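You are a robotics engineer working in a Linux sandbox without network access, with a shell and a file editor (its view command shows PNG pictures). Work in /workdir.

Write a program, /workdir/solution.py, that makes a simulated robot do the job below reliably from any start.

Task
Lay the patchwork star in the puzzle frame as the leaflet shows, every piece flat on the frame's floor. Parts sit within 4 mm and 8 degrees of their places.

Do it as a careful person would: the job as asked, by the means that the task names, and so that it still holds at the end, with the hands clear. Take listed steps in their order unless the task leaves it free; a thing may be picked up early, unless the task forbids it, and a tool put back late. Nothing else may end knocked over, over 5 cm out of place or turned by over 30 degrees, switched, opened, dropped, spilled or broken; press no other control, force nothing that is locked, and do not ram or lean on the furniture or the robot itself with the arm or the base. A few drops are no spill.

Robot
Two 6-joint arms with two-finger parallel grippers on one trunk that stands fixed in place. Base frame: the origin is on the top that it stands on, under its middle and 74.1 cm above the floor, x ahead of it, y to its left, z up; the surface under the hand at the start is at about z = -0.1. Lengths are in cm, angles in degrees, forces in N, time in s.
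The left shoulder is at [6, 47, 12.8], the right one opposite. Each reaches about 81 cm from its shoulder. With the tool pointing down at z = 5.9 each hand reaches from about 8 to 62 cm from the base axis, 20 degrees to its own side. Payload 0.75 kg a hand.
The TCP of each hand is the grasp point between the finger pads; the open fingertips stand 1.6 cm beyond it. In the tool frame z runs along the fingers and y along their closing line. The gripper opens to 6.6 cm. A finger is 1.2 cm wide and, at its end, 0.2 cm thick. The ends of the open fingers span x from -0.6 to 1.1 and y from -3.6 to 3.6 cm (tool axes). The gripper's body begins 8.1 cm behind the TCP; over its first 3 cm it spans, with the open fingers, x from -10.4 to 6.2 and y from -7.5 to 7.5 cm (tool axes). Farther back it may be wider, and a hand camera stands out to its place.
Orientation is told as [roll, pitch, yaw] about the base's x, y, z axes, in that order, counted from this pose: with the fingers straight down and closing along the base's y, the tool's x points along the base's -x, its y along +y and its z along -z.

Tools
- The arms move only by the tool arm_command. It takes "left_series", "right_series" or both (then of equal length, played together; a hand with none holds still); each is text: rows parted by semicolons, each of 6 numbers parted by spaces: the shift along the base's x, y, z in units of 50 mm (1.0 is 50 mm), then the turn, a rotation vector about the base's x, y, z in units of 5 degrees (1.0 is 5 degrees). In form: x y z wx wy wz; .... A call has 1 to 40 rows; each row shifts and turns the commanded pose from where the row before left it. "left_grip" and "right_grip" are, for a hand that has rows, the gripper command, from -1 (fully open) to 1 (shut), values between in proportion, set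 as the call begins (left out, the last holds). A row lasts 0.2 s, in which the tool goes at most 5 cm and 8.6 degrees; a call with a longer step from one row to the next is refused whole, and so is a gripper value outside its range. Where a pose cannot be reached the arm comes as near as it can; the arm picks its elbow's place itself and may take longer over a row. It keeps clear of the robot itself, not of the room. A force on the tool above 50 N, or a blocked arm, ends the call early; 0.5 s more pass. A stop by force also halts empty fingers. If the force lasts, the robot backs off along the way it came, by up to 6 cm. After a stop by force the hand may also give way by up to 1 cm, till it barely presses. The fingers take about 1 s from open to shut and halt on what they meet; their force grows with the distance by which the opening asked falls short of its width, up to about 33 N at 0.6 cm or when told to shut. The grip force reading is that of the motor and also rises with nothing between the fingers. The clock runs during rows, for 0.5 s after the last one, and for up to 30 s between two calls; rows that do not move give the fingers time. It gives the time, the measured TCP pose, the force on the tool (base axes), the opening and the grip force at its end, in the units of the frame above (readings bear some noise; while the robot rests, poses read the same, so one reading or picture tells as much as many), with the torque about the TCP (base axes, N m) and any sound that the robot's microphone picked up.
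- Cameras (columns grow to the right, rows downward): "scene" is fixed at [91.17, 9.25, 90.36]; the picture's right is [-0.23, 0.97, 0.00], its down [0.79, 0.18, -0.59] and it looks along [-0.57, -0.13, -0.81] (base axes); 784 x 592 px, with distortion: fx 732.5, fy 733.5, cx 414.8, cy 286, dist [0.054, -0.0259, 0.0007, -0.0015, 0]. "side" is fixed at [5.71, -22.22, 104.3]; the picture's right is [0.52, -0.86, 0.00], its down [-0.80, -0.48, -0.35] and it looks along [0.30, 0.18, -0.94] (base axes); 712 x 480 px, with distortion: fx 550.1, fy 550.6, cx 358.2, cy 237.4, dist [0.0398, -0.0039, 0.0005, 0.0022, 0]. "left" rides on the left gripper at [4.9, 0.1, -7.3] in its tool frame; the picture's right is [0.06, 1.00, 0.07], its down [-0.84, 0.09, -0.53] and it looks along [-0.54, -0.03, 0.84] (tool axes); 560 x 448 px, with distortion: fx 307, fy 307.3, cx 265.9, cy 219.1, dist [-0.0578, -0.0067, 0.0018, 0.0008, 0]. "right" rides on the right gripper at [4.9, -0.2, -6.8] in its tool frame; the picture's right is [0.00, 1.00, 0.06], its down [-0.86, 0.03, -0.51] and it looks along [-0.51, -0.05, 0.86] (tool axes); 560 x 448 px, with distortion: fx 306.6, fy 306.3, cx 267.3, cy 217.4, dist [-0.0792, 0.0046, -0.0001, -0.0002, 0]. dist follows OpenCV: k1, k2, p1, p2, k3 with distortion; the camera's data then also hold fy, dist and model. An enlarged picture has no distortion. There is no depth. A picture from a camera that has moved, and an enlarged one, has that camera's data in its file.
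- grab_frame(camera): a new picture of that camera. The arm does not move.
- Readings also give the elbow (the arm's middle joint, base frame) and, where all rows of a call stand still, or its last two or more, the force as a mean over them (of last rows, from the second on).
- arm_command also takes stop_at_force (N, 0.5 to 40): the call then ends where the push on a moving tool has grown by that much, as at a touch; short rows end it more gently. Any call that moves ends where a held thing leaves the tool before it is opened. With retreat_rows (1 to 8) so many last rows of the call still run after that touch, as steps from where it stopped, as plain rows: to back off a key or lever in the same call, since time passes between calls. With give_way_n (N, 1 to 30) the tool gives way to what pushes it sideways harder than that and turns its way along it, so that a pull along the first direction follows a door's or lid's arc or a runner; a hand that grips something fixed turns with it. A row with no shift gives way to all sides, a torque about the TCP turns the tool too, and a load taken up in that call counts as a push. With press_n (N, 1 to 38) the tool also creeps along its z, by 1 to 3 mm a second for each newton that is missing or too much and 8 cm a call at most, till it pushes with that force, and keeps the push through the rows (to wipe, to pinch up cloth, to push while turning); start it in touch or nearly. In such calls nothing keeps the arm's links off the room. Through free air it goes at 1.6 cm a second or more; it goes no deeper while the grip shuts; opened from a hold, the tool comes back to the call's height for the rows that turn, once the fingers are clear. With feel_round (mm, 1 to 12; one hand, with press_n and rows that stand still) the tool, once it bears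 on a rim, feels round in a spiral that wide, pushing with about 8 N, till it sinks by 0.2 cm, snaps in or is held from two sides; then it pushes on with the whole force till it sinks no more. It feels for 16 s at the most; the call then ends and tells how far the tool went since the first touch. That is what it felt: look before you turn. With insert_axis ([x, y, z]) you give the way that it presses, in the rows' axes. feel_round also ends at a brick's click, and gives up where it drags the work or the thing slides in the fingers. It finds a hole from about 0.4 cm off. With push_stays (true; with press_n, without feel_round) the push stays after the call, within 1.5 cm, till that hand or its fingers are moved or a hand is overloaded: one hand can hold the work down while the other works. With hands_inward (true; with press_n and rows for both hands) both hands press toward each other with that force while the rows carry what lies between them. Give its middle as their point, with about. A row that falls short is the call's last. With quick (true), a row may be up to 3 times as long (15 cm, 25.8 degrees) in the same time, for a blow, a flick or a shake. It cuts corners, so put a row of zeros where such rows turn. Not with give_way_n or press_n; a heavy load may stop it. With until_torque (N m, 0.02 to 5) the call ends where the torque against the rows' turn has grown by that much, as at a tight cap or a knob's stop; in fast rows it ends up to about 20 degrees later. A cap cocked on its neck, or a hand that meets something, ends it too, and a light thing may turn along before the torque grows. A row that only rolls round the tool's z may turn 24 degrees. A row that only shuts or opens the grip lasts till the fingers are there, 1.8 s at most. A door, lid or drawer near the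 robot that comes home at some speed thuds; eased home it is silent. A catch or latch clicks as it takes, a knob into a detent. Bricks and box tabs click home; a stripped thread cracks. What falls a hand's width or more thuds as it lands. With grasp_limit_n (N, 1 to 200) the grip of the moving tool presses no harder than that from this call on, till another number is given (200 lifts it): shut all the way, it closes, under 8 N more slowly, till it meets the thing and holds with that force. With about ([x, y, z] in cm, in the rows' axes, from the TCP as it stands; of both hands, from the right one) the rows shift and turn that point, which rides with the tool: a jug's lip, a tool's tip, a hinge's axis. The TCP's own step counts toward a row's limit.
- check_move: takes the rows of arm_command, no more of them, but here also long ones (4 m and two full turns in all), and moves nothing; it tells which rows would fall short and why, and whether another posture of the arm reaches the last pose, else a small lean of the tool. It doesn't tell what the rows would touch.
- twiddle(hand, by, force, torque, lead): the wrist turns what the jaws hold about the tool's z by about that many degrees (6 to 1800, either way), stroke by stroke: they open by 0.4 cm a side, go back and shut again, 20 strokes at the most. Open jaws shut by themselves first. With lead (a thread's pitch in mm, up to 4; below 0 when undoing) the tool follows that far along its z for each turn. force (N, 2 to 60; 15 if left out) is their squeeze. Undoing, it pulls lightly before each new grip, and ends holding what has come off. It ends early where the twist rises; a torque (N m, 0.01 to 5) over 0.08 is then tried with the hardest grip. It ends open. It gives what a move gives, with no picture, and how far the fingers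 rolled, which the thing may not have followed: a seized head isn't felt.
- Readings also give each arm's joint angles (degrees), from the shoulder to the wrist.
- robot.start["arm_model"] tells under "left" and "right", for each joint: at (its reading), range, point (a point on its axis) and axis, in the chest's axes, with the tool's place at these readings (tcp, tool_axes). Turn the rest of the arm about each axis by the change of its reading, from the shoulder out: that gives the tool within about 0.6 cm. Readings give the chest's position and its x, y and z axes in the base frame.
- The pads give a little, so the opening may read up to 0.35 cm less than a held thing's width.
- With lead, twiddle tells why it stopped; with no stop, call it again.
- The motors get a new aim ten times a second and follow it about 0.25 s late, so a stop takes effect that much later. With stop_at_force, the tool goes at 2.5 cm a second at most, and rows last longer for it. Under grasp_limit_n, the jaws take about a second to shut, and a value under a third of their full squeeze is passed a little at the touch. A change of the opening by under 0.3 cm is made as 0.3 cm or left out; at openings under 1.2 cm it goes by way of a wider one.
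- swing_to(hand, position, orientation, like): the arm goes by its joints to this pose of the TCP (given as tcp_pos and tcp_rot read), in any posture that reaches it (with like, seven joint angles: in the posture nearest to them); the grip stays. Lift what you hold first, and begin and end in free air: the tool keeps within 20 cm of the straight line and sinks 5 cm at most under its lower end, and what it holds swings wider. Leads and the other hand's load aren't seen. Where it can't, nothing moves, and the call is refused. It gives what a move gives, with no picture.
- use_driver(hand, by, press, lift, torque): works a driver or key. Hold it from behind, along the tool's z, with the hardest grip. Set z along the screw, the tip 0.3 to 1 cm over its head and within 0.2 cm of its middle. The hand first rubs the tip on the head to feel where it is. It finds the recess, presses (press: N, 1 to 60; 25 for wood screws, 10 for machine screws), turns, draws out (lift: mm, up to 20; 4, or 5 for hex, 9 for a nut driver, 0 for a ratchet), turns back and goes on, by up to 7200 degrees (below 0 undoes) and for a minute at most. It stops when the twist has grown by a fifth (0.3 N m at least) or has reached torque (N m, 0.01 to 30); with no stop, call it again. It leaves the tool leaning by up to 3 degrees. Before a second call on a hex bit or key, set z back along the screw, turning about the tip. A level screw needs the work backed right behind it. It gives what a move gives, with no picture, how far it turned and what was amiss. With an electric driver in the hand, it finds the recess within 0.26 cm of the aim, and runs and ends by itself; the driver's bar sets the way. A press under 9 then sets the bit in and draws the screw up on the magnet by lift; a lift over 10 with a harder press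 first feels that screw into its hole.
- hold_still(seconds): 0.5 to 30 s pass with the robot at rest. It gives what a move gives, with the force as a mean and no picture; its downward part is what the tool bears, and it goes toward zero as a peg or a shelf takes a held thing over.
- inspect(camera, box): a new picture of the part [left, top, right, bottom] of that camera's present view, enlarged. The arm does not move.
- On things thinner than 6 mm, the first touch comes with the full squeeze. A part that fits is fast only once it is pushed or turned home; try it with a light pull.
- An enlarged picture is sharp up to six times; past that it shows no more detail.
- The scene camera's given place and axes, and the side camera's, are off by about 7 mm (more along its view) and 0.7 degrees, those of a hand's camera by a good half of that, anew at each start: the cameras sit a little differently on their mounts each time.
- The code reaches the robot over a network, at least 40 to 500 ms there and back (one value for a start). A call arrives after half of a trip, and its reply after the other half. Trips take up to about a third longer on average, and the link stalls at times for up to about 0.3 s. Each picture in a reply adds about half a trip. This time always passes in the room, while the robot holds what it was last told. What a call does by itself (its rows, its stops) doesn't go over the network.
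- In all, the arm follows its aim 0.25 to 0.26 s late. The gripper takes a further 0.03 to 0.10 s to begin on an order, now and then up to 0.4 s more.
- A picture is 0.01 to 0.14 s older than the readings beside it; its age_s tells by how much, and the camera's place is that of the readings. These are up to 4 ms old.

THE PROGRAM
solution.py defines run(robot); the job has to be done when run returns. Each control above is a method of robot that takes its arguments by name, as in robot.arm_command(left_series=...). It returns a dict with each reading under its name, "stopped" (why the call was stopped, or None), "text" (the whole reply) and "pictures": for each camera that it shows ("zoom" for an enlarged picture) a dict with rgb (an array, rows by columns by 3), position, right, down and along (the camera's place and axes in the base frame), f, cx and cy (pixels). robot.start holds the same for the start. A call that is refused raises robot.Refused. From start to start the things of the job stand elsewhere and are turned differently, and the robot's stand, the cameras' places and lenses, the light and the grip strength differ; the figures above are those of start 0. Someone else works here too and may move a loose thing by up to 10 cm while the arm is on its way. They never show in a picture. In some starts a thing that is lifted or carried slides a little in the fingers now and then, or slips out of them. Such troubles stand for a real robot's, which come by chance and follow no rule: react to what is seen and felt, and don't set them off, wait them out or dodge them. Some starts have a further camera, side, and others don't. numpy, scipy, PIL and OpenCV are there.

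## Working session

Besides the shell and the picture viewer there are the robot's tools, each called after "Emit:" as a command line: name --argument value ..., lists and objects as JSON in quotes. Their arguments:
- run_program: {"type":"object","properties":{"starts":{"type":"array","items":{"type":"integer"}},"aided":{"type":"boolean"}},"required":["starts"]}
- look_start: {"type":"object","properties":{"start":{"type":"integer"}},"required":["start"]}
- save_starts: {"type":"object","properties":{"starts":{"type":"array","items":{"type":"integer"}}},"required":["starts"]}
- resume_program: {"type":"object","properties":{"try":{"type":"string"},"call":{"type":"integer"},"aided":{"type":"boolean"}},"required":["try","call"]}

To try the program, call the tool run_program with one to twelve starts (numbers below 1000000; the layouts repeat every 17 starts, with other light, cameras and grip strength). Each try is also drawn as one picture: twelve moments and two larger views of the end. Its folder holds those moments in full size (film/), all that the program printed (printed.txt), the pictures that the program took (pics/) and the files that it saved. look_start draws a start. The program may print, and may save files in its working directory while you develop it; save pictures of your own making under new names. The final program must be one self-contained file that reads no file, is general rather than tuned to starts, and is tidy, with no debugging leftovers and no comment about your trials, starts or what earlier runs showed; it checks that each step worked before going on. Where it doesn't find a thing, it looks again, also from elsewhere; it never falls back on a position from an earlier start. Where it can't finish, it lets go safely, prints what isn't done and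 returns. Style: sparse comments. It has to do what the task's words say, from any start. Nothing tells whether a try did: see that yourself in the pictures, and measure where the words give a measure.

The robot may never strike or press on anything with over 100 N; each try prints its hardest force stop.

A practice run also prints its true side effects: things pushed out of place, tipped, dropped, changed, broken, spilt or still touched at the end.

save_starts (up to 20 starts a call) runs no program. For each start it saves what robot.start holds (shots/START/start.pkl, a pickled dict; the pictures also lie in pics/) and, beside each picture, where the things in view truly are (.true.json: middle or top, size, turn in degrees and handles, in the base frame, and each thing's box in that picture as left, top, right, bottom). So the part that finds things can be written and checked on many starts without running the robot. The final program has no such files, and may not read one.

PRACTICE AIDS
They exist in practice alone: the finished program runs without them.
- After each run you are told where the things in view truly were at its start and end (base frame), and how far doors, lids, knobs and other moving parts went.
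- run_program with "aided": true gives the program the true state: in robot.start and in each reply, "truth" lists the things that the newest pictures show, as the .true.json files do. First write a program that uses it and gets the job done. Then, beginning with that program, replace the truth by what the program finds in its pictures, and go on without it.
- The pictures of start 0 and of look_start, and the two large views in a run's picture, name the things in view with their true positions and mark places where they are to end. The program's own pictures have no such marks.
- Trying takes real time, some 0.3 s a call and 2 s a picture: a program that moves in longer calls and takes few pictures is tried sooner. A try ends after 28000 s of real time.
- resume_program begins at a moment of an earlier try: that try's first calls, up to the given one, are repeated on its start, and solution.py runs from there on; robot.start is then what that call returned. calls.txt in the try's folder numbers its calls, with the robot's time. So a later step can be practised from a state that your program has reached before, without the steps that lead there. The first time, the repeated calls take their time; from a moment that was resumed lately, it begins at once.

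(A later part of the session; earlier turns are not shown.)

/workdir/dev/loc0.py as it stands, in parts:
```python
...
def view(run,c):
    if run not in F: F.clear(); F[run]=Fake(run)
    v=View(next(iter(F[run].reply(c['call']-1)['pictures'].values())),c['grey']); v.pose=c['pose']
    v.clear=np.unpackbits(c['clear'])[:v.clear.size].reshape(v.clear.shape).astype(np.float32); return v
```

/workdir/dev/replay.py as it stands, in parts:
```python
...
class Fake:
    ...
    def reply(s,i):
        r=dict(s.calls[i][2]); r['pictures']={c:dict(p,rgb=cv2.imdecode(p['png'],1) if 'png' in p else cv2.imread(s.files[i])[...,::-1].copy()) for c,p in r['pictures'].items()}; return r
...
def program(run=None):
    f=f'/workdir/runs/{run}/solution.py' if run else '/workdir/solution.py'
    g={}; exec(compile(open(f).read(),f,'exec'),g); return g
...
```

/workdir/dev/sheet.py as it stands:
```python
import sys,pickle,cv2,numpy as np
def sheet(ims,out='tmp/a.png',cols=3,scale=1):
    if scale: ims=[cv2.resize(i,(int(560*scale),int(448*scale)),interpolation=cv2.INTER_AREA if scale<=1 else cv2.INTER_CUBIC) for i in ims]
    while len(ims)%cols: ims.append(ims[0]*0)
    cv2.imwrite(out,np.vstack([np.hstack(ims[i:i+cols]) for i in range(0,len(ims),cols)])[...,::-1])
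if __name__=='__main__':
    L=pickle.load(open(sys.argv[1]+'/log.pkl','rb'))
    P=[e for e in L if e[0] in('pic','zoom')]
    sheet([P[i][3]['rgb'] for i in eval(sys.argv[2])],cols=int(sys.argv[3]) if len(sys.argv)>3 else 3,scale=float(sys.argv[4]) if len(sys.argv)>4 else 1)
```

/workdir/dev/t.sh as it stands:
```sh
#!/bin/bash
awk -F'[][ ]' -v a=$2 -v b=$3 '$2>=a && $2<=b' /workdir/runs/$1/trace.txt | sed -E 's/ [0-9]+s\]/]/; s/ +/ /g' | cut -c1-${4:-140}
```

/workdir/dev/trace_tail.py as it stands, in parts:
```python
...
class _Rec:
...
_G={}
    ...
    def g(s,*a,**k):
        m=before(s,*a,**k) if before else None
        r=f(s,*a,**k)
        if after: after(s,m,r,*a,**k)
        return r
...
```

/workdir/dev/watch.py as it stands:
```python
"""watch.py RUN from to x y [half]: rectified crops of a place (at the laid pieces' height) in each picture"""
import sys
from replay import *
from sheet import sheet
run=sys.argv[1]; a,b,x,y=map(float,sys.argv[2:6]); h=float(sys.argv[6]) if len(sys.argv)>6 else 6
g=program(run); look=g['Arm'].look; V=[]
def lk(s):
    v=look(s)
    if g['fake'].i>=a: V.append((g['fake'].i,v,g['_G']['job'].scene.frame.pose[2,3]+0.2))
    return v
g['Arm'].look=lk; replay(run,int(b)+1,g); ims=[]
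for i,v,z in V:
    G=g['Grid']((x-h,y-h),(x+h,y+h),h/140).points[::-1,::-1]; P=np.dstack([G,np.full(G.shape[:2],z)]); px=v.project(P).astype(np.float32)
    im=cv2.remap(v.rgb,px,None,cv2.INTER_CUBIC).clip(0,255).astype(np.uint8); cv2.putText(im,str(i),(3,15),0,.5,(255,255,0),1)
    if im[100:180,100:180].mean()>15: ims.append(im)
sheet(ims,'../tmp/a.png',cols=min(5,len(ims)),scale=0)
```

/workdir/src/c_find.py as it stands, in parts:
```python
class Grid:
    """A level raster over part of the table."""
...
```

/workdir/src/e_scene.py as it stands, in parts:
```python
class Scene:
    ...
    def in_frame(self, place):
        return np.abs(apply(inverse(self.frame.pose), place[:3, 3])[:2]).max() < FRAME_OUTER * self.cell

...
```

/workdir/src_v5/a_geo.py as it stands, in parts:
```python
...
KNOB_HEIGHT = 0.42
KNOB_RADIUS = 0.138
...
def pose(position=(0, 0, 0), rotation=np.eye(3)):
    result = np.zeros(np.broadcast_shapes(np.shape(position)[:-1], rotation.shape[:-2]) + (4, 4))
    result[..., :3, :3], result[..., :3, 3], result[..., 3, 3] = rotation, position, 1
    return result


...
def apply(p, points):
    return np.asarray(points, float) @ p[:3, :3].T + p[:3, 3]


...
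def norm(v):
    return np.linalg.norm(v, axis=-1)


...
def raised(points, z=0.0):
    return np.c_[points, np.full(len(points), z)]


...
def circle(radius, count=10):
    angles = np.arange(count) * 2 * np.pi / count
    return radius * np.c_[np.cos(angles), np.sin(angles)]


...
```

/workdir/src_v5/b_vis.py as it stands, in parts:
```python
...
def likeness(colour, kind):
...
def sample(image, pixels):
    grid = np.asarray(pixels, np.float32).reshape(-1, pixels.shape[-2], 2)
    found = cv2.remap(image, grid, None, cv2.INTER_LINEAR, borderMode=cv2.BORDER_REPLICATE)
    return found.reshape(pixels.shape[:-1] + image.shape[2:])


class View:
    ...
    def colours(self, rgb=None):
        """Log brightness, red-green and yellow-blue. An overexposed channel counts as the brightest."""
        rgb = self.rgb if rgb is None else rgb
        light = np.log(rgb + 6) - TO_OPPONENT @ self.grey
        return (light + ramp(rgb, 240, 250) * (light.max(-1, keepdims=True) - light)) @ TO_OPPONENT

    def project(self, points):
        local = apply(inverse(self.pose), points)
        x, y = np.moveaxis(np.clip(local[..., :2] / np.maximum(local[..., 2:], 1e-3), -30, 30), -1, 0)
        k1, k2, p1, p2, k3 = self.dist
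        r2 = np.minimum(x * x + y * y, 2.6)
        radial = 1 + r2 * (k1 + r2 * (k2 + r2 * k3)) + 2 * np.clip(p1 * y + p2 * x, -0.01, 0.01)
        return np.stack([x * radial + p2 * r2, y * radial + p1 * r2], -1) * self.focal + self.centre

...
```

```bash
cd /workdir; ls runs | tail -7; for s in 33; do echo == $s; grep -E "FAULT|BLOCKED|TROUBLE|INSPECT|CREDIBLE|SEARCH" runs/026_start$s/trace.txt | cut -c1-170; awk '/TAKE blue/{p=1} p' runs/026_start$s/trace.txt | grep -E "LAID|INSPECT|TAKE|GONE|NEW|SEARCH|TROUBLE|TRUTH" | cut -c1-200; done
```

```text
025_start49
026_start22
026_start29
026_start33
026_start36
026_start39
026_start41
== 33
[416 858s] FAULT mislaid 11 [-5.9 -1.3  0.   0.  -0.   0.3]
[612 1270s] FAULT mislaid 13 [ 4.3 -1.3  0.   0.  -0.   0.5]
[698 1446s] BLOCKED [-0.1  0.1  1.9 -0.2  0.   0.1]
[709 1459s] BLOCKED [ 0.2  0.6  0.2  0.1 -0.1 -0. ]
[733 1488s] BLOCKED [-0.1 -0.4  0.2 -0.2  0.1 -0.1]
[736 1493s] TROUBLE the piece does not go down into its place
[756 1538s] INSPECT False [1.7, 1.4, 1.2, 1.0, 1.9, 1.0, 1.4, 2.6, 0.6, 1.7, 2.0, 3.2, 2.4, 1.2, 2.2, 2.6, None]
[845 1728s] INSPECT True [1.6, 1.8, 1.2, 1.2, 1.9, 1.3, 1.5, 2.1, 0.5, 2.3, 2.2, 2.5, 2.4, 2.4, 2.3, 0.6, 0.4]
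[514 1067s] TAKE blue left (28.30 17.71 1.10 y25 t0.0) -> (37.87 2.24 2.14 y106 t0.0) slot 12 cost 0.28 yaw 60 lean 0 vs truth [ 0.12  0.02 -0.24] -0.6 tilt 0
[552 1140s] LAID blue moved [-0.9  0.1 -3.1 -1.  -1.3 -1.7] off [2.27 0.04 0.01 1.14] from aim 0.7 clear 2.7 open 4 known 17 vs truth [-0.28 -0.13 -0.21] -0.8 tilt 10 frame vs truth [-0.23 -0.19 -0.03
[556 1159s] TAKE blue right (43.83 -42.55 1.28 y-146 t0.1) -> (35.44 -10.05 2.15 y-75 t0.0) slot 14 cost 0.40 yaw 20 lean 0 vs truth [-0.34 -0.31 -0.06] -1.1 tilt 0
[582 1208s] LAID blue moved [-1.1  1.  -0.9  0.5 -0.6  0.3] off [2.06 0.03 0.02 0.13] from aim 0.8 clear 2.1 open 3 known 17 vs truth [-0.28 -0.15  0.01] -0.7 tilt 0 frame vs truth [-0.21 -0.14 -0.04]
[585 1221s] TAKE blue left (37.86 31.61 1.26 y-175 t0.1) -> (30.53 -2.63 2.14 y-165 t0.0) slot 13 cost 0.44 yaw -120 lean 0 vs truth [ 0.23 -0.13 -0.07] -0.5 tilt 0
[612 1270s] LAID blue moved [-0.8 -1.7 -0.7 -1.2 -0.5  0.4] off [2.58 0.04 0.01 0.53] from aim 0.8 clear -1.6 open 2 known 17 vs truth [-0.2  -0.12 -0.  ] -0.1 tilt 0 frame vs truth [-0.21 -0.19 -0.05
[614 1278s] TAKE blue left (43.16 25.95 1.36 y-60 t0.1) -> (17.00 4.00 0.73 y50 t0.0) slot None cost 2.73 yaw 0 lean 0 vs truth [ 0.1  -0.3   0.02] 0.1 tilt 0
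[639 1326s] LAID blue moved [-0.8  0.1 -1.5 -0.4  0.   0.5] off [152.12  15.12   0.06 144.92] from aim 150.3 clear 131.4 open 2 known 17 vs truth [-0.    0.04 -0.22] -0.6 tilt 0 frame vs truth [-0.21 
[644 1348s] TAKE blue right (16.77 4.01 0.64 y50 t0.1) -> (42.85 -5.11 2.13 y15 t0.0) slot 15 cost 0.49 yaw -110 lean 0 vs truth [-0.13 -0.03 -0.2 ] -0.7 tilt 0
[675 1402s] LAID blue moved [-1.6  1.4 -2.  -0.6  0.  -2.8] off [1.73 0.   0.   2.9 ] from aim 0.9 clear 1.7 open 1 known 17 vs truth [-0.2  -0.11 -0.01] -1.3 tilt 0 frame vs truth [-0.22 -0.1  -0.05]
[677 1410s] TAKE yellow right (40.12 -32.80 1.48 y58 t0.0) -> (36.68 -3.80 2.13 y16 t0.0) slot 16 cost 0.33 yaw 0 lean 0 vs truth [-0.38 -0.2   0.15] -0.9 tilt 0
[736 1493s] TROUBLE the piece does not go down into its place
[752 1526s] LAID yellow moved [-1.   0.2 -1.6 -0.4  0.   0.1] off [233.68  14.84   0.21  15.21] from aim 233.7 clear 135.2 open 1 known 17 vs truth [-0.14 -0.03 -0.18] -0.7 tilt 0 frame vs truth [-0.1
[756 1538s] INSPECT False [1.7, 1.4, 1.2, 1.0, 1.9, 1.0, 1.4, 2.6, 0.6, 1.7, 2.0, 3.2, 2.4, 1.2, 2.2, 2.6, None]
[760 1557s] TAKE red left (41.05 0.29 2.15 y-79 t0.0) -> (41.37 0.35 2.15 y-75 t0.0) slot 11 cost 0.40 yaw 20 lean 10 vs truth [-0.14 -0.24  0.01] -1.0 tilt 0
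[783 1596s] LAID red moved [ 0.4 -1.3 -3.8  0.6  0.8  1. ] off [2.12 0.04 0.02 0.94] from aim 1.7 clear 2.3 open 1 known 17 vs truth [-0.2  -0.25  0.01] -0.7 tilt 0 frame vs truth [-0.23 -0.16 -0.04] 
[787 1615s] TAKE blue right (30.52 -2.73 2.14 y-164 t0.0) -> (30.52 -2.63 2.14 y-165 t0.0) slot 13 cost 0.00 yaw 90 lean 0 vs truth [-0.25 -0.08  0.01] -0.4 tilt 0
[810 1653s] LAID blue moved [-0.6  0.6 -1.3  0.1  0.3 -2.1] off [1.4  0.01 0.02 2.07] from aim 0.7 clear 1.3 open 1 known 17 vs truth [-0.22 -0.14  0.01] -1.7 tilt 0 frame vs truth [-0.25 -0.17 -0.04]
[813 1665s] TAKE yellow right (13.85 1.02 0.76 y0 t0.1) -> (36.65 -3.87 2.14 y15 t0.0) slot 16 cost 0.70 yaw 110 lean 0 vs truth [-0.15 -0.08 -0.08] -0.7 tilt 0
[841 1713s] LAID yellow moved [ 0.1  0.4 -0.8  0.8 -0.2  0.1] off [0.24 0.07 0.03 0.13] from aim 0.2 clear -83.5 open 0 known 17 vs truth [-0.28 -0.16  0.01] -0.6 tilt 0 frame vs truth [-0.26 -0.14 -0
[845 1728s] INSPECT True [1.6, 1.8, 1.2, 1.2, 1.9, 1.3, 1.5, 2.1, 0.5, 2.3, 2.2, 2.5, 2.4, 2.4, 2.3, 0.6, 0.4]
[848 1739s] TRUTH 15 [0.  1.5 1.5 2.  0.1 0.8 1.4 1.6 1.6 1.1 2.4 1.7 1.5 0.7 0.7] max [ 2.42  1.46 10.    1.  ]
```

```bash
cd /workdir; grep -E "FAULT|BLOCKED|TROUBLE|INSPECT|CREDIBLE|SEARCH|TAKE|TRUTH|GONE|NEW|LOCATE" runs/026_start39/trace.txt | sed 's/vs truth.*//' | cut -c1-140
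```

```text
[63 171s] TAKE green right (33.80 -51.05 0.73 y28 t0.1) -> (28.69 -22.29 1.98 y-0 t0.0) slot 2 cost 0.32 yaw 0 lean 0 
[101 237s] TAKE green left (49.42 21.77 0.81 y45 t0.1) -> (28.60 -9.18 1.99 y90 t0.0) slot 1 cost 1.60 yaw 180 lean 20 
[145 316s] TAKE green right (37.59 7.93 1.26 y22 t0.4) -> (41.65 -9.05 1.93 y-0 t0.0) slot 0 cost 1.70 yaw 40 lean 20 
[177 364s] TAKE green right (44.48 4.62 1.15 y24 t0.4) -> (41.45 -22.36 1.94 y-90 t0.0) slot 3 cost 2.51 yaw 30 lean 20 
[205 410s] SEARCH white [ 21.08 -52.9    0.9 ]
[207 418s]   CREDIBLE False white (20.98 -52.56 1.00 y152 t0.1)
[209 426s]   CREDIBLE True white (20.97 -52.60 1.05 y152 t0.1)
[209 426s]   NEW white (20.97 -52.60 1.05 y152 t0.1)
[211 431s] TAKE white right (25.83 -38.28 0.95 y55 t0.0) -> (34.81 -8.39 1.90 y45 t0.0) slot 4 cost 0.32 yaw 0 lean 0 
[248 487s] TAKE white right (11.17 -30.54 0.59 y-51 t0.1) -> (42.10 -15.81 1.86 y-45 t0.0) slot 7 cost 0.35 yaw 40 lean 0 
[287 552s] TAKE white right (26.66 -52.68 0.81 y114 t0.0) -> (27.43 -15.76 1.86 y135 t0.0) slot 5 cost 0.39 yaw 0 lean 0 
[328 618s] TAKE white right (20.88 -52.41 0.70 y152 t0.1) -> (34.72 -23.20 1.83 y-135 t0.0) slot 6 cost 0.40 yaw -170 lean 0 
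[369 680s] TAKE green right (28.10 -9.10 1.84 y89 t0.0) -> (28.07 -9.17 1.84 y90 t0.0) slot 1 cost 0.00 yaw 0 lean 0 
[391 715s] TAKE green right (27.63 -22.32 2.32 y6 t12.0) -> (28.15 -22.56 1.85 y0 t0.0) slot 2 cost 0.01 yaw 0 lean 0 
[428 771s] TAKE red right (41.54 -54.51 0.45 y81 t0.1) -> (37.73 -21.80 1.84 y-180 t0.0) slot 10 cost 0.42 yaw 0 lean 0 
[465 836s] TAKE red right (31.67 8.73 1.32 y72 t0.0) -> (28.82 -18.88 1.85 y90 t0.0) slot 9 cost 1.49 yaw -160 lean -20 
[499 899s] TAKE red left (40.66 15.75 0.67 y131 t0.0) -> (31.77 -9.97 1.90 y0 t0.0) slot 8 cost 1.76 yaw -50 lean 20 
[542 968s] FAULT mislaid 8 [ 3.1 -7.   0.  -0.  -0.  -0.5]
[544 975s] TAKE red left (34.60 24.45 0.87 y-169 t0.1) -> (17.00 -5.00 0.42 y0 t0.0) slot None cost 2.55 yaw 0 lean 0 
[573 1038s] TAKE red right (17.02 -5.04 0.67 y-0 t0.0) -> (40.68 -12.93 1.90 y-90 t0.0) slot 11 cost 0.33 yaw 0 lean 0 
[611 1099s] TAKE blue right (40.18 -48.60 0.73 y-128 t0.0) -> (31.88 -21.84 1.90 y-90 t0.0) slot 14 cost 0.31 yaw 20 lean 0 
[641 1150s] TAKE blue right (15.69 4.68 0.69 y-36 t0.0) -> (40.75 -18.83 1.89 y0 t0.0) slot 15 cost 0.38 yaw 50 lean 0 
[671 1208s] TAKE blue left (39.67 23.83 0.70 y134 t0.0) -> (17.00 -5.00 0.40 y0 t0.0) slot None cost 2.58 yaw 50 lean 0 
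[699 1274s] TAKE blue right (16.75 -4.63 0.69 y0 t0.0) -> (37.77 -9.96 1.88 y90 t0.0) slot 12 cost 0.30 yaw 20 lean 0 
[709 1290s] TROUBLE the right arm was stopped: stopped in row 10 (right hand): the held thing left the tool; the commanded pose is now the m
[723 1326s]   LOCATE blue [19.11 -4.67  1.  ] (17.73 -4.14 0.57 y12 t1.3) 
[731 1347s]   LOCATE blue [19.23 -4.64  1.01] (17.68 -4.14 0.55 y11 t0.8) 
[733 1354s] TAKE blue right (17.73 -4.11 0.46 y11 t0.0) -> (37.82 -9.99 1.87 y90 t0.0) slot 12 cost 0.28 yaw 20 lean 0 
[775 1427s] TAKE blue left (47.05 15.16 0.48 y144 t0.0) -> (17.00 -5.00 0.39 y0 t0.0) slot None cost 2.57 yaw 40 lean 0 
[804 1493s] TAKE blue right (16.95 -5.11 0.56 y-0 t0.0) -> (28.97 -13.00 1.86 y-180 t0.0) slot 13 cost 0.30 yaw 20 lean 0 
[827 1536s] BLOCKED [-0.8  0.1 -1.3 -0.2 -0.   0.5]
[843 1556s] FAULT mislaid 13 [ 5.5 -2.1 -0.   0.  -0.   0.6]
[845 1563s] TAKE yellow right (38.24 -39.01 0.71 y81 t0.1) -> (34.91 -15.93 1.88 y90 t0.0) slot 16 cost 0.24 yaw 0 lean 0 
[885 1619s] BLOCKED [-0.3 -0.6  0.1 -0.1  0.1 -0. ]
[899 1648s] BLOCKED [0.1 0.2 0.3 0.1 0.1 0.1]
[922 1672s] BLOCKED [ 1.1  0.6  1.5  0.2 -0.2  0. ]
[923 1672s] TROUBLE the piece does not go down into its place
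[944 1723s]   GONE red (31.85 -9.92 1.88 y0 t0.0)
[944 1723s] INSPECT False [3.0, 1.3, 1.4, 0.9, None, 1.1, 1.0, 2.2, None, 1.4, 0.7, 2.7, 3.1, 2.3, 2.2, 1.9, None]
[946 1729s] TAKE white right (35.48 -8.51 1.88 y45 t0.0) -> (34.87 -8.62 1.88 y45 t0.0) slot 4 cost 0.01 yaw 60 lean 0 
[954 1743s] TROUBLE the fingers did not get round the knob
[968 1774s]   LOCATE white [34.43 -8.47  1.02] (35.50 -8.51 1.98 y45 t1.6) 
[976 1795s]   LOCATE white [34.5  -8.51  1.01] (35.48 -8.46 1.95 y44 t0.2) 
[979 1811s] TAKE green right (41.65 -9.68 1.87 y0 t0.0) -> (41.54 -9.34 1.87 y0 t0.0) slot 0 cost 0.00 yaw 0 lean 0 
[1002 1848s] SEARCH red [31.85 -9.92  1.88]
[1078 2027s] TROUBLE a red piece is not to be found
[1091 2051s]   LOCATE red [31.35 -9.92  2.99] (31.75 -10.49 2.36 y170 t91.4) 
[1102 2090s]   LOCATE red [31.25 -9.99  2.99] (31.78 -10.53 2.42 y171 t88.3) 
[1131 2153s]   LOCATE red [19.48 11.49  0.99] (18.98 12.37 0.79 y-147 t5.2) 
[1139 2167s]   LOCATE red [17.48 11.87  0.99] (18.82 12.33 0.73 y-151 t2.1) 
[1141 2175s] TAKE red right (18.88 12.28 0.69 y-149 t0.0) -> (32.09 -9.96 1.86 y0 t0.0) slot 8 cost 1.56 yaw 20 lean -10 
[1182 2240s]   GONE blue (38.16 -10.25 1.86 y90 t0.0)
[1182 2240s] SEARCH blue [ 38.16 -10.25   1.86]
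[1256 2412s] TROUBLE a blue piece is not to be found
[1269 2435s]   LOCATE blue [ 38.16 -12.75   1.  ] (38.04 -12.67 2.17 y95 t109.9) 
[1280 2474s]   LOCATE blue [ 38.54 -12.17   3.01] (38.10 -12.65 2.22 y91 t114.3) 
[1316 2555s]   LOCATE blue [19.92 10.91  1.01] (18.81 12.29 0.82 y-155 t1.4) 
[1324 2569s]   LOCATE blue [17.31 11.79  1.01] (18.72 12.21 0.99 y-156 t2.7) 
[1326 2575s] TAKE blue right (18.74 12.27 0.79 y-155 t0.0) -> (38.00 -9.87 1.88 y90 t0.0) slot 12 cost 1.53 yaw 80 lean -10 
[1368 2659s] TAKE yellow right (14.15 -7.87 0.83 y41 t0.3) -> (35.05 -15.76 1.88 y0 t0.0) slot 16 cost 0.66 yaw -90 lean 0 
[1409 2740s] INSPECT True [1.2, 0.8, 1.1, 1.1, 1.2, 2.7, 1.3, 2.6, 1.5, 1.5, 1.2, 3.2, 1.1, 2.0, 1.4, 1.9, 1.5]
[1411 2748s] TRUTH 15 [2.2 3.7 1.1 1.8 2.1 2.8 0.6 2.  2.2 3.6 2.1 0.6 2.8 1.8 0.9] max [3.73 0.92 0.   3.  ]
```

```bash
cd /workdir/dev; ./t.sh 026_start33 525 552 150; ./t.sh 026_start33 841 846 150; rm -f ../tmp/a.png; python watch.py 026_start33 534 552 38.5 2 6; cp ../tmp/a.png ../tmp/b.png; python watch.py 026_start33 838 846 38.5 2 6; python - <<'E'
import cv2,numpy as np
a,b=cv2.imread('../tmp/b.png'),cv2.imread('../tmp/a.png'); w=max(a.shape[1],b.shape[1]); cv2.imwrite('../tmp/a.png',np.vstack([np.pad(x,((0,0),(0,w-x.shape[1]),(0,0))) for x in (a,b)]))
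E
```

```text
[527] inhand all 0.89 [-0. 0. 0. -0. 0. 0.2] knob [0.4 0.1 0.1] axis [-0.3 0.6]
[527] frame l True sup 0.98 n49 sides 1 all 0.93 n251 [-0.1 0. -0.5 0.3 -0.1 -0.2] cell 4.214 (36.67 -3.93 1.95 y16 t0.0)
[527] settle True 0 [-0.3 0.6 -2.6 -0.1 -0.1 0.4] [3.5, -4.9, 0.8]
[529] inhand all 1.00 [ 0.4 0.5 -0.1 -0.1 0.1 -0.1] knob [ 0.8 0.5 -0. ] axis [-0.4 0.5]
[529] frame l True sup 1.00 n40 sides 1 all 0.90 n212 [-0.4 -0.2 -0. 0. -0. -0.1] cell 4.214 (36.67 -3.92 1.96 y16 t0.0)
[529] gap 3.6
[534] settle True 5 [ 0.4 0.5 0.5 -0.2 -0.1 -0.1] [1.5, -2.1, -1.2]
[537] settle False 2 [ 1.4 -0.1 -0.9 -0.8 -0.3 0. ] [-2.8, 4.0, 5.2]
[545] settle False 8 [-1. -0.3 -2.1 -1.4 -1.5 -0.1] [-0.5, -2.0, 3.2]
[546] settle True 1 [-1.1 -0. -2.3 -1. -1.3 -0.2] [1.2, -6.6, 6.4]
[549] settle True 1 [-4.9 -3.3 1.5 -0.3 -0. -0.4] [0.8, -0.8, -1.4]
[552] frame l True sup 0.99 n123 sides 4 all 0.95 n516 [-0.4 0.1 -0.3 -0.2 0.2 0.5] cell 4.214 (36.67 -3.89 1.97 y15 t0.0)
[552] LAID blue moved [-0.9 0.1 -3.1 -1. -1.3 -1.7] off [2.27 0.04 0.01 1.14] from aim 0.7 clear 2.7 open 4 known 17 vs truth [-0.28 -0.13 -0.21] -0.8
[841] frame r True sup 0.99 n95 sides 3 all 0.96 n659 [ 0.5 -0.7 0.1 -0. 0.2 -0.2] cell 4.211 (36.64 -3.84 1.96 y16 t0.0)
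[841] LAID yellow moved [ 0.1 0.4 -0.8 0.8 -0.2 0.1] off [0.24 0.07 0.03 0.13] from aim 0.2 clear -83.5 open 0 known 17 vs truth [-0.28 -0.16 0.01] -0
[843] frame r True sup 1.00 n138 sides 4 all 0.96 n662 [-0.2 -0.1 1.1 0.1 -0. 0.1] cell 4.210 (36.63 -3.85 1.95 y15 t0.0)
[845] frame r True sup 0.99 n145 sides 4 all 0.97 n688 [-0. -0.1 -1.1 0. 0.1 -0.1] cell 4.210 (36.63 -3.85 1.95 y15 t0.0)
[845] INSPECT True [1.6, 1.8, 1.2, 1.2, 1.9, 1.3, 1.5, 2.1, 0.5, 2.3, 2.2, 2.5, 2.4, 2.4, 2.3, 0.6, 0.4]
The star is laid.
```

View /workdir/tmp/a.png

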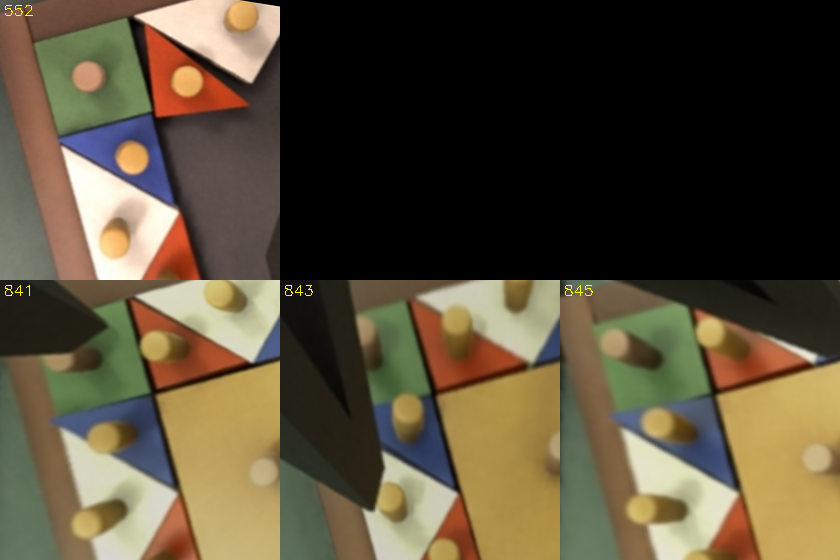

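```bash
cd /workdir; sed -n '/^class Edges/,$p' src/b_vis.py; grep -n "^KNOB\|^FRAME" src/a_geo.py
```

```text
class Edges:
    """The places where a picture shows the outline of a body's top face, near where it is expected."""

    def __init__(self, view, body, others, cell, reach):
        self.body = body
        self.local, along, self.side = self._outline_points(view, cell)
        axes, points = body.pose[:3, :3], apply(body.pose, self.local * cell)
        both = np.r_[points, points - axes[:, 2] * THICKNESS * cell]
        visible = view.shows(both)
        for other in others:
            near = "frame" in (body.kind, other.kind) or norm(other.pose[:3, 3] - body.pose[:3, 3]) < 2.6 * cell
            if near and visible.any():
                visible &= ~hidden(view, both, other, cell, 0.025, other is body)
        keep, foot_shows = visible.reshape(2, -1)
        self.share = keep.mean()
        self.local, self.side, along, points = self.local[keep], self.side[keep], along[keep], points[keep]
        self.count = len(points)
        self.good, self.merit = np.zeros(self.count, bool), 0.0
        if not self.count:
            return
        self.pixels = view.project(points)
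        tangents = unit(view.project(points + 0.02 * along @ axes.T) - self.pixels)
        self.normals = tangents @ np.array([[0.0, 1], [-1, 0]])
        flank = ((view.project(both[len(keep):][keep]) - self.pixels) * self.normals).sum(1)
        self._search(view, tangents, np.clip(flank, 0, 25)[:, None], foot_shows[keep, None], reach)

    def _outline_points(self, view, cell):
        local, along, side = [], [], []
        for loop in self.body.loops():
            for a, b in zip(raised(loop), raised(np.roll(loop, -1, 0))):
                distance = norm(apply(self.body.pose, (a + b) / 2 * cell) - view.pose[:3, 3])
                count = int(np.clip(norm(b - a) * cell * view.focal[0] / distance / 5, 8, 70))
                trim = 0.06 / norm(b - a)
                local.append(a + np.linspace(trim, 1 - trim, count)[:, None] * (b - a))
                along.append(np.tile(unit(b - a), (count, 1)))
                side.append(np.full(count, len(side)))
        return np.vstack(local), np.vstack(along), np.concatenate(side)

    def _search(self, view, tangents, flank, foot_shows, reach):
        """Scores each step of colour across the outline, as the face's edge and as the foot of its flank."""
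        kind = self.body.kind
        steps = np.arange(-reach - 4, reach + 5 + int(flank.max()))
        line = self.pixels[:, None] + steps[:, None] * self.normals[:, None]
        rgb = sum(sample(view.rgb, line + s * tangents[:, None]) for s in (-1.5, 0, 1.5)) / 3
        colour = view.colours(rgb)
        like, light = likeness(colour, kind), colour[..., 0]
        own = light[(like > 0.5) & (steps < max(-1, reach - 8))]
        shade = (np.percentile(own, 85 if kind == "white" else 60) if own.size else 5.0) - light
        if kind == "white":
            like *= ramp(shade, 1.0, 0.6)
        change = norm(np.roll(rgb, -1, 1) - np.roll(rgb, 1, 1))
        before, after = np.roll(change, 1, 1), np.roll(change, -1, 1)
        strength = change / (rgb.mean(-1) + 25)
        peak = (change >= before) & (change > after) & (strength > 0.035) & (sample(view.clear, line) > 0.99)
        place = steps + np.clip(0.5 * (before - after) / (before + after - 2 * change - 1e-6), -0.5, 0.5)
        inner_like, outer_like = np.roll(like, 3, 1), np.roll(like, -3, 1)
        bright = ramp(np.roll(shade, 2, 1), *((0.55, 0.15) if kind == "white" else (0.9, 0.2)))
        darker = ramp(np.roll(light, 2, 1) - np.roll(light, -2, 1), 0, 0.08)
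        ends, wide = ramp(inner_like - outer_like, 0.1, 0.5), flank > 5
        if kind == "frame":
            top, foot = np.where(wide, darker, np.maximum(darker, ends)), 0 * ends
        else:
            at_foot = np.minimum(np.arange(len(steps)) + np.rint(flank).astype(int), len(steps) - 4)
            backed = np.take_along_axis(ndimage.maximum_filter1d(peak, 5), at_foot, 1)
            goes_on = (0.3 * darker + outer_like * (0.25 * (kind != "white") + 0.45 * darker)) * (0.5 + 0.5 * backed)
            top = np.where(wide & foot_shows, goes_on, np.maximum(darker, ends * ((flank < 1) | ~foot_shows)))
            foot = ends * foot_shows * np.where(wide, 0.6, 1 - darker)
        self.offset = np.c_[place, place - flank]
        self.score = np.c_[top * bright, foot] * np.tile(np.tanh(strength / 0.25) * peak * inner_like, 2)
        self.score *= np.abs(self.offset) <= reach + 0.5

    def residuals(self, view, cell, width):
        """Distances to the best edges, their weights and their derivatives by the points' places."""
        points = apply(self.body.pose, self.local * cell)
        here = view.project(points)
        slope = np.stack([((view.project(points + 1e-3 * axis) - here) * self.normals).sum(1) / 1e-3
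                          for axis in np.eye(3)], 1)
        miss = self.offset - ((here - self.pixels) * self.normals).sum(1)[:, None]
        merit = self.score / (1 + (miss / width) ** 2) ** 2
        best = np.arange(self.count), merit.argmax(1)
        self.good = (np.abs(miss[best]) < 1.5) & (self.score[best] > 0.04)
        self.merit = ramp(merit[best], 0, 0.4).mean()
        return miss[best], merit[best], slope, points

    def support(self):
        return self.good.mean() if self.count else 0.0

    def sides_found(self):
        return int((np.bincount(self.side[self.good]) >= 3).sum())


def fit(view, spreads, others, cell, reach, camera_spread=np.zeros((6, 6)), pivot=np.zeros(3)):
    """Moves the bodies and the camera, within their spreads, onto the edges in the picture.

    A spread is a matrix whose columns are the likely shifts and turns: a body's in its own axes, the camera's in
    the world's axes about the pivot. Returns each body's edges and the camera's covariance.
    """
    size = 6 + 6 * len(spreads)
    total, everything = np.zeros(size), list(dict.fromkeys([*spreads, *others]))
    for span in reach:
        edges = {body: Edges(view, body, everything, cell, span) for body in spreads}
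        for width in np.geomspace(1.5 * span, max(1.5, span / 6), 7):
            normal, pull = np.eye(size), -total
            for index, (body, edge) in enumerate(edges.items(), 1):
                if not edge.count:
                    continue
                miss, weight, slope, points = edge.residuals(view, cell, width)
                own, columns = slope @ body.pose[:3, :3], np.r_[:6, 6 * index:6 * index + 6]
                rows = np.c_[-np.c_[slope, np.cross(points - pivot, slope)] @ camera_spread,
                             np.c_[own, np.cross(edge.local * cell, own)] @ spreads[body]]
                weighted = rows.T * weight / (1 + (width / 3) ** 2)
                normal[np.ix_(columns, columns)] += weighted @ rows
                pull[columns] += weighted @ miss
            step = np.linalg.solve(normal, pull)
            total += step
            view.pose = pose(pivot) @ nudge(camera_spread @ step[:6]) @ pose(-pivot) @ view.pose
            for (body, spread), part in zip(spreads.items(), step[6:].reshape(-1, 6)):
                body.pose = body.pose @ nudge(spread @ part)
    return edges, camera_spread @ np.linalg.inv(normal)[:6, :6] @ camera_spread.T


def spread_of(across, height, tilt, yaw):
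    return np.diag(within(across, height, tilt, yaw))


def slides(held, scale):
    """The spread of a piece at this pose in the tool: its knob may slide and turn between the pads."""
    shifts = held[:3, :3].T * [0.05 * scale, 0.02, 0.03 * scale]
    turns = np.vstack([held[:2, :3], UP]).T * np.radians([0.3, 0.6 * scale, 1.5 * scale])
    return np.block([[shifts, np.cross(1.1 * UP, turns.T).T], [np.zeros((3, 3)), turns]])


def refit(view, kind, guess, others, cell, spread, doubt):
    """A piece fitted to the picture from a guess that may be `doubt` off; its edges hold it as their body."""
    body = Body(kind, guess)
    span = int(np.clip(doubt * view.focal[0] / norm(guess[:3, 3] - view.pose[:3, 3]), 5, 40))
    return fit(view, {body: spread}, others, cell, (span, span // 2, 4) if span > 12 else (span, 4))[0][body]


21:KNOB_HEIGHT = 0.42
22:KNOB_RADIUS = 0.138
23:FRAME_OUTER = 2.411
24:FRAME_INNER = 2.02
25:FRAME_HEIGHT = 0.489
26:FRAME_DEPTH = 0.156
```

```bash
cd /workdir/dev; sed -n '1,/^class Edges/p' ../src/b_vis.py | head -105; cat > dumpk.py <<'E'
import sys,os
from replay import *
for d in sys.argv[1:]:
    run=d.rstrip('/').split('/')[-1]; g=program(run); S=g['Scene']; up=S.update; out=[]
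    def u(s,v,*a):
        r=up(s,v,*a)
        if not a: out.append(dict(call=g['fake'].i,pose=v.pose,grey=v.grey,clear=np.packbits(v.clear>0.5),cell=s.cell,frame=s.frame.pose,pieces=[(p.kind,p.pose,p in r,s.in_frame(p.pose),g['_vs'](p)) for p in s.pieces]))
        return r
    S.update=u; g['fake']=Fake(run)
    try: g['run'](g['fake'],'/dev/null',False)
    except End: pass
    pickle.dump(out,open(f'../tmp/k_{run}.pkl','wb')); print(run,len(out),flush=True)
E
export OMP_NUM_THREADS=1 OPENBLAS_NUM_THREADS=1; ls -d ../runs/026* ../runs/025* | xargs -P2 -n1 python dumpk.py 2>&1 | grep start | tr '\n' ' '
```

```text
# Hue, its tolerance and least saturation of each colour, in white-balanced log colour.
COLOURS = {"green": (140, 26, 0.13), "red": (28, 33, 0.2), "blue": (249, 35, 0.14),
           "yellow": (77, 18, 0.24), "frame": (52, 36, 0.08), "knob": (64, 28, 0.13)}
TO_OPPONENT = np.array([[1 / 3, 1 / 3, 1 / 3], [0.7071, -0.7071, 0], [0.4082, 0.4082, -0.8165]], np.float32).T


def ramp(value, low, high):
    return np.clip((value - low) / (high - low), 0, 1)


def likeness(colour, kind):
    saturation = np.hypot(colour[..., 1], colour[..., 2])
    if kind == "white":
        return ramp(saturation, 0.2, 0.1)
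    hue, tolerance, least = COLOURS[kind]
    off = np.abs(wrap(np.arctan2(colour[..., 2], colour[..., 1]) - hue * DEG)) / DEG
    return ramp(off, 1.3 * tolerance, 0.7 * tolerance) * ramp(saturation, 0.7 * least, 1.3 * least)


def sample(image, pixels):
    grid = np.asarray(pixels, np.float32).reshape(-1, pixels.shape[-2], 2)
    found = cv2.remap(image, grid, None, cv2.INTER_LINEAR, borderMode=cv2.BORDER_REPLICATE)
    return found.reshape(pixels.shape[:-1] + image.shape[2:])


class View:
    """A picture with its lens, the camera's estimated pose and a mask of the usable pixels."""

    def __init__(self, picture, grey=(0, 0, 0)):
        self.rgb = cv2.GaussianBlur(picture["rgb"].astype(np.float32), (0, 0), 0.7)
        self.grey = np.array(grey, np.float32)
        self.focal = np.array([picture["f"], picture.get("fy", picture["f"])])
        self.centre = np.array([picture["cx"], picture["cy"]])
        self.dist = np.array(picture.get("dist", np.zeros(5)), float)
        axes = np.array([picture["right"], picture["down"], picture["along"]]).T
        self.pose = pose(picture["position"], Rotation.from_matrix(axes).as_matrix())
        self.clear = np.zeros(self.rgb.shape[:2], np.float32)
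        self.clear[2:-2, 2:-2] = 1
        self.tied_to_frame = False

    def colours(self, rgb=None):
        """Log brightness, red-green and yellow-blue. An overexposed channel counts as the brightest."""
        rgb = self.rgb if rgb is None else rgb
        light = np.log(rgb + 6) - TO_OPPONENT @ self.grey
        return (light + ramp(rgb, 240, 250) * (light.max(-1, keepdims=True) - light)) @ TO_OPPONENT

    def project(self, points):
        local = apply(inverse(self.pose), points)
        x, y = np.moveaxis(np.clip(local[..., :2] / np.maximum(local[..., 2:], 1e-3), -30, 30), -1, 0)
        k1, k2, p1, p2, k3 = self.dist
        r2 = np.minimum(x * x + y * y, 2.6)
        radial = 1 + r2 * (k1 + r2 * (k2 + r2 * k3)) + 2 * np.clip(p1 * y + p2 * x, -0.01, 0.01)
        return np.stack([x * radial + p2 * r2, y * radial + p1 * r2], -1) * self.focal + self.centre

    def rays(self, pixels):
        points = ((np.asarray(pixels, float) - self.centre) / self.focal).reshape(-1, 1, 2)
        return raised(cv2.undistortPoints(points, np.eye(3), self.dist)[:, 0], 1) @ self.pose[:3, :3].T

    def on_level(self, pixels, z):
        rays, eye = self.rays(pixels), self.pose[:3, 3]
        return eye + rays * ((z - eye[2]) / np.minimum(rays[:, 2:], -1e-3))

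    def shows(self, points):
        return sample(self.clear, self.project(points)) > 0.99

    def slant(self, points):
        offset = self.pose[:3, 3] - points
        return np.arctan2(norm(offset[..., :2]), offset[..., 2])

    def without(self, bodies, cell):
        """The usable pixels that show none of these bodies."""
        clear = self.clear.copy()
        for body in bodies:
            for polygon, low, high in body.prisms():
                rim = rim_points(polygon, 0.03, 5)
                pixels = self.project(apply(body.pose, np.r_[raised(rim, low), raised(rim, high)] * cell))
                cv2.fillConvexPoly(clear, cv2.convexHull(pixels.astype(np.int32)), 0)
        return clear


def hidden(view, points, body, cell, margin, knob_only=False):
    """Which points lie behind the body."""
    into = inverse(body.pose)
    eye, ends = apply(into, view.pose[:3, 3]) / cell, apply(into, points) / cell
    result = np.zeros(len(points), bool)
    for polygon, low, high in body.prisms():
        if knob_only and high <= 0:
            continue
        normals, offsets = sides(polygon)
        normals = np.vstack([raised(normals), UP, -UP])
        offsets = np.r_[offsets + margin, high + margin if high > 0 else -0.03, -low]
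        room, rate = offsets - normals @ eye, (ends - eye) @ normals.T
        reach = room / np.where(np.abs(rate) < 1e-9, 1e-9, rate)
        result |= np.where(rate < 0, reach, 0).max(1) < np.minimum(np.where(rate >= 0, reach, 1).min(1), 1)
    return result


class Edges:
025_start38 49 025_start40 45 025_start39 209 025_start42 45 025_start43 44 025_start44 38 025_start41 83 025_start45 43 025_start46 53 025_start47 44 025_start48 51 025_start49 50 026_start22 51 026_start29 67 026_start33 48 026_start36 47 026_start41 51 026_start39 131 
```

```bash
cd /workdir/dev; grep -n "def circle" -A4 ../src/a_geo.py; grep -n "^def apply" -A3 ../src/a_geo.py; grep -n "^def nudge" -A3 ../src/a_geo.py; cat > kn.py <<'E'
def knob_lean(view, body, cell):
    """The lean of a piece's knob against this pose, from where the picture shows the rim of its top."""
    leans = Grid((-0.35, -0.35), (0.36, 0.36), 0.0175).points.reshape(-1, 2)
    rings = raised(np.array([circle(KNOB_RADIUS * scale, 24) for scale in (0.78, 1.22)]))
    points = apply(body.pose, (raised(leans, 1)[:, None] * KNOB_HEIGHT + rings[:, None]) * cell)
    inner, outer = view.colours(sample(view.rgb, view.project(points)))
    scores = np.tanh(norm(inner - outer) / 0.2) - np.tanh(norm(inner - inner.mean(1, keepdims=True)) / 0.2)
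    scores = (scores + 0.5*likeness(inner, "knob")).mean(1)
    _G['q']=scores.max(),scores[norm(leans)<0.05].max()
    return leans[scores.argmax()]
E
cat > ktest.py <<'E'
import sys
from replay import *
from sheet import sheet
g=program(); exec(open('kn.py').read(),g); R=[]
for f in sorted(glob.glob('../tmp/k_*.pkl')):
    run=f.split('k_')[1][:-4]; fk=Fake(run)
    for e in pickle.load(open(f,'rb')):
        P=[p for p in e['pieces'] if p[2] and p[3]]
        if not P: continue
        v=g['View'](next(iter(fk.reply(e['call']-1)['pictures'].values())),e['grey']); v.pose=e['pose']; v.clear=np.unpackbits(e['clear']).reshape(448,560).astype(np.float32)
        for k,p,_,_,vs in P:
            b=g['Body'](k,p); l=g['knob_lean'](v,b,e['cell']); a=np.linalg.norm(l)/g['DEG']; t=float(vs.split()[-1]) if vs and k!='green' else -1; im=None
            if a>2.5 or t>0:
                c=v.project(g['apply'](p,np.array([[0,0,.42*e['cell']]])))[0]; d=np.linalg.norm(p[:3,3]-v.pose[:3,3]); z=d/9; M=np.array([[z,0,80-z*c[0]],[0,z,80-z*c[1]]])
                im=cv2.warpAffine(v.rgb,M,(160,160),flags=cv2.INTER_CUBIC).clip(0,255).astype(np.uint8)
                for ll,col in ((l*0,(0,255,255)),(l,(255,0,255))):
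                    for q in v.project(g['apply'](p,(g['raised'](g['circle'](.138,12))+np.r_[ll,1]*.42)*e['cell'])): cv2.circle(im,tuple(int(x) for x in np.round(M@np.r_[q,1])),1,col,-1)
                cv2.putText(im,'%s:%s %d'%(run[1:3],run[-2:],e['call']),(2,10),0,.35,(255,0,255)); cv2.putText(im,'%.1f t%.0f %.2f %.2f'%(a,t,*g['_G']['q']),(2,155),0,.38,(255,0,255))
            R.append((a,t,k,im,g['_G']['q']))
for k in g['COUNTS']: print(k,sum(r[2]==k for r in R),np.percentile([r[0] for r in R if r[2]==k and r[1]<=0],[50,90,99,100]).round(1))
print([(round(r[0],1),r[1]) for r in R if r[1]>0])
R.sort(key=lambda r:-r[0]); sheet([r[3] for r in R if r[3] is not None][:40],'../tmp/a.png',cols=10,scale=0)
E
rm -f ../tmp/a.png; time python ktest.py
```

```text
119:def circle(radius, count=10):
120-    angles = np.arange(count) * 2 * np.pi / count
121-    return radius * np.c_[np.cos(angles), np.sin(angles)]
122-
123-
62:def apply(p, points):
63-    return np.asarray(points, float) @ p[:3, :3].T + p[:3, 3]
64-
65-
79:def nudge(step):
80-    return pose(step[:3], turn(step[3:]))
81-
82-Traceback (most recent call last):
  File "/workdir/dev/ktest.py", line 12, in <module>
    b=g['Body'](k,p); l=g['knob_lean'](v,b,e['cell']); a=np.linalg.norm(l)/g['DEG']; t=float(vs.split()[-1]) if vs and k!='green' else -1; im=None
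                        ~~~~~~~~~~~~~~^^^^^^^^^^^^^^^
  File "<string>", line 4, in knob_lean
  File "/workdir/solution.py", line 108, in raised
    return np.c_[points, np.full(len(points), z)]
           ~~~~~^^^^^^^^^^^^^^^^^^^^^^^^^^^^^^^^^
    res = self.concatenate(tuple(objs), axis=axis)
ValueError: all the input arrays must have same number of dimensions, but the array at index 0 has 3 dimension(s) and the array at index 1 has 2 dimension(s)

real	0m0.459s
user	0m0.563s
sys	0m0.053s
```

View /workdir/tmp/a.png

```text
The path /workdir/tmp/a.png does not exist. Please provide a valid path.
```

```bash
cd /workdir/dev; sed -i 's/rings = raised(np.array(\[circle(KNOB_RADIUS \* scale, 24) for scale in (0.78, 1.22)\]))/rings = np.array([raised(circle(KNOB_RADIUS * scale, 24)) for scale in (0.78, 1.22)])/' kn.py; rm -f ../tmp/a.png; time python ktest.py
```

```text
yellow 96 [2.  3.2 4.2 5. ]
green 1014 [2.8 5.  6.9 8.1]
red 770 [3.2 5.8 7.3 8.6]
blue 478 [ 3.   5.4  7.5 13.4]
white 956 [ 2.2  5.   7.1 20.1]
[(np.float64(10.5), 10.0), (np.float64(9.9), 10.0), (np.float64(4.1), 10.0), (np.float64(4.5), 10.0), (np.float64(8.5), 10.0), (np.float64(7.8), 10.0), (np.float64(8.1), 10.0), (np.float64(9.9), 10.0)]
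real	0m52.732s
user	0m49.605s
sys	0m2.564s
```

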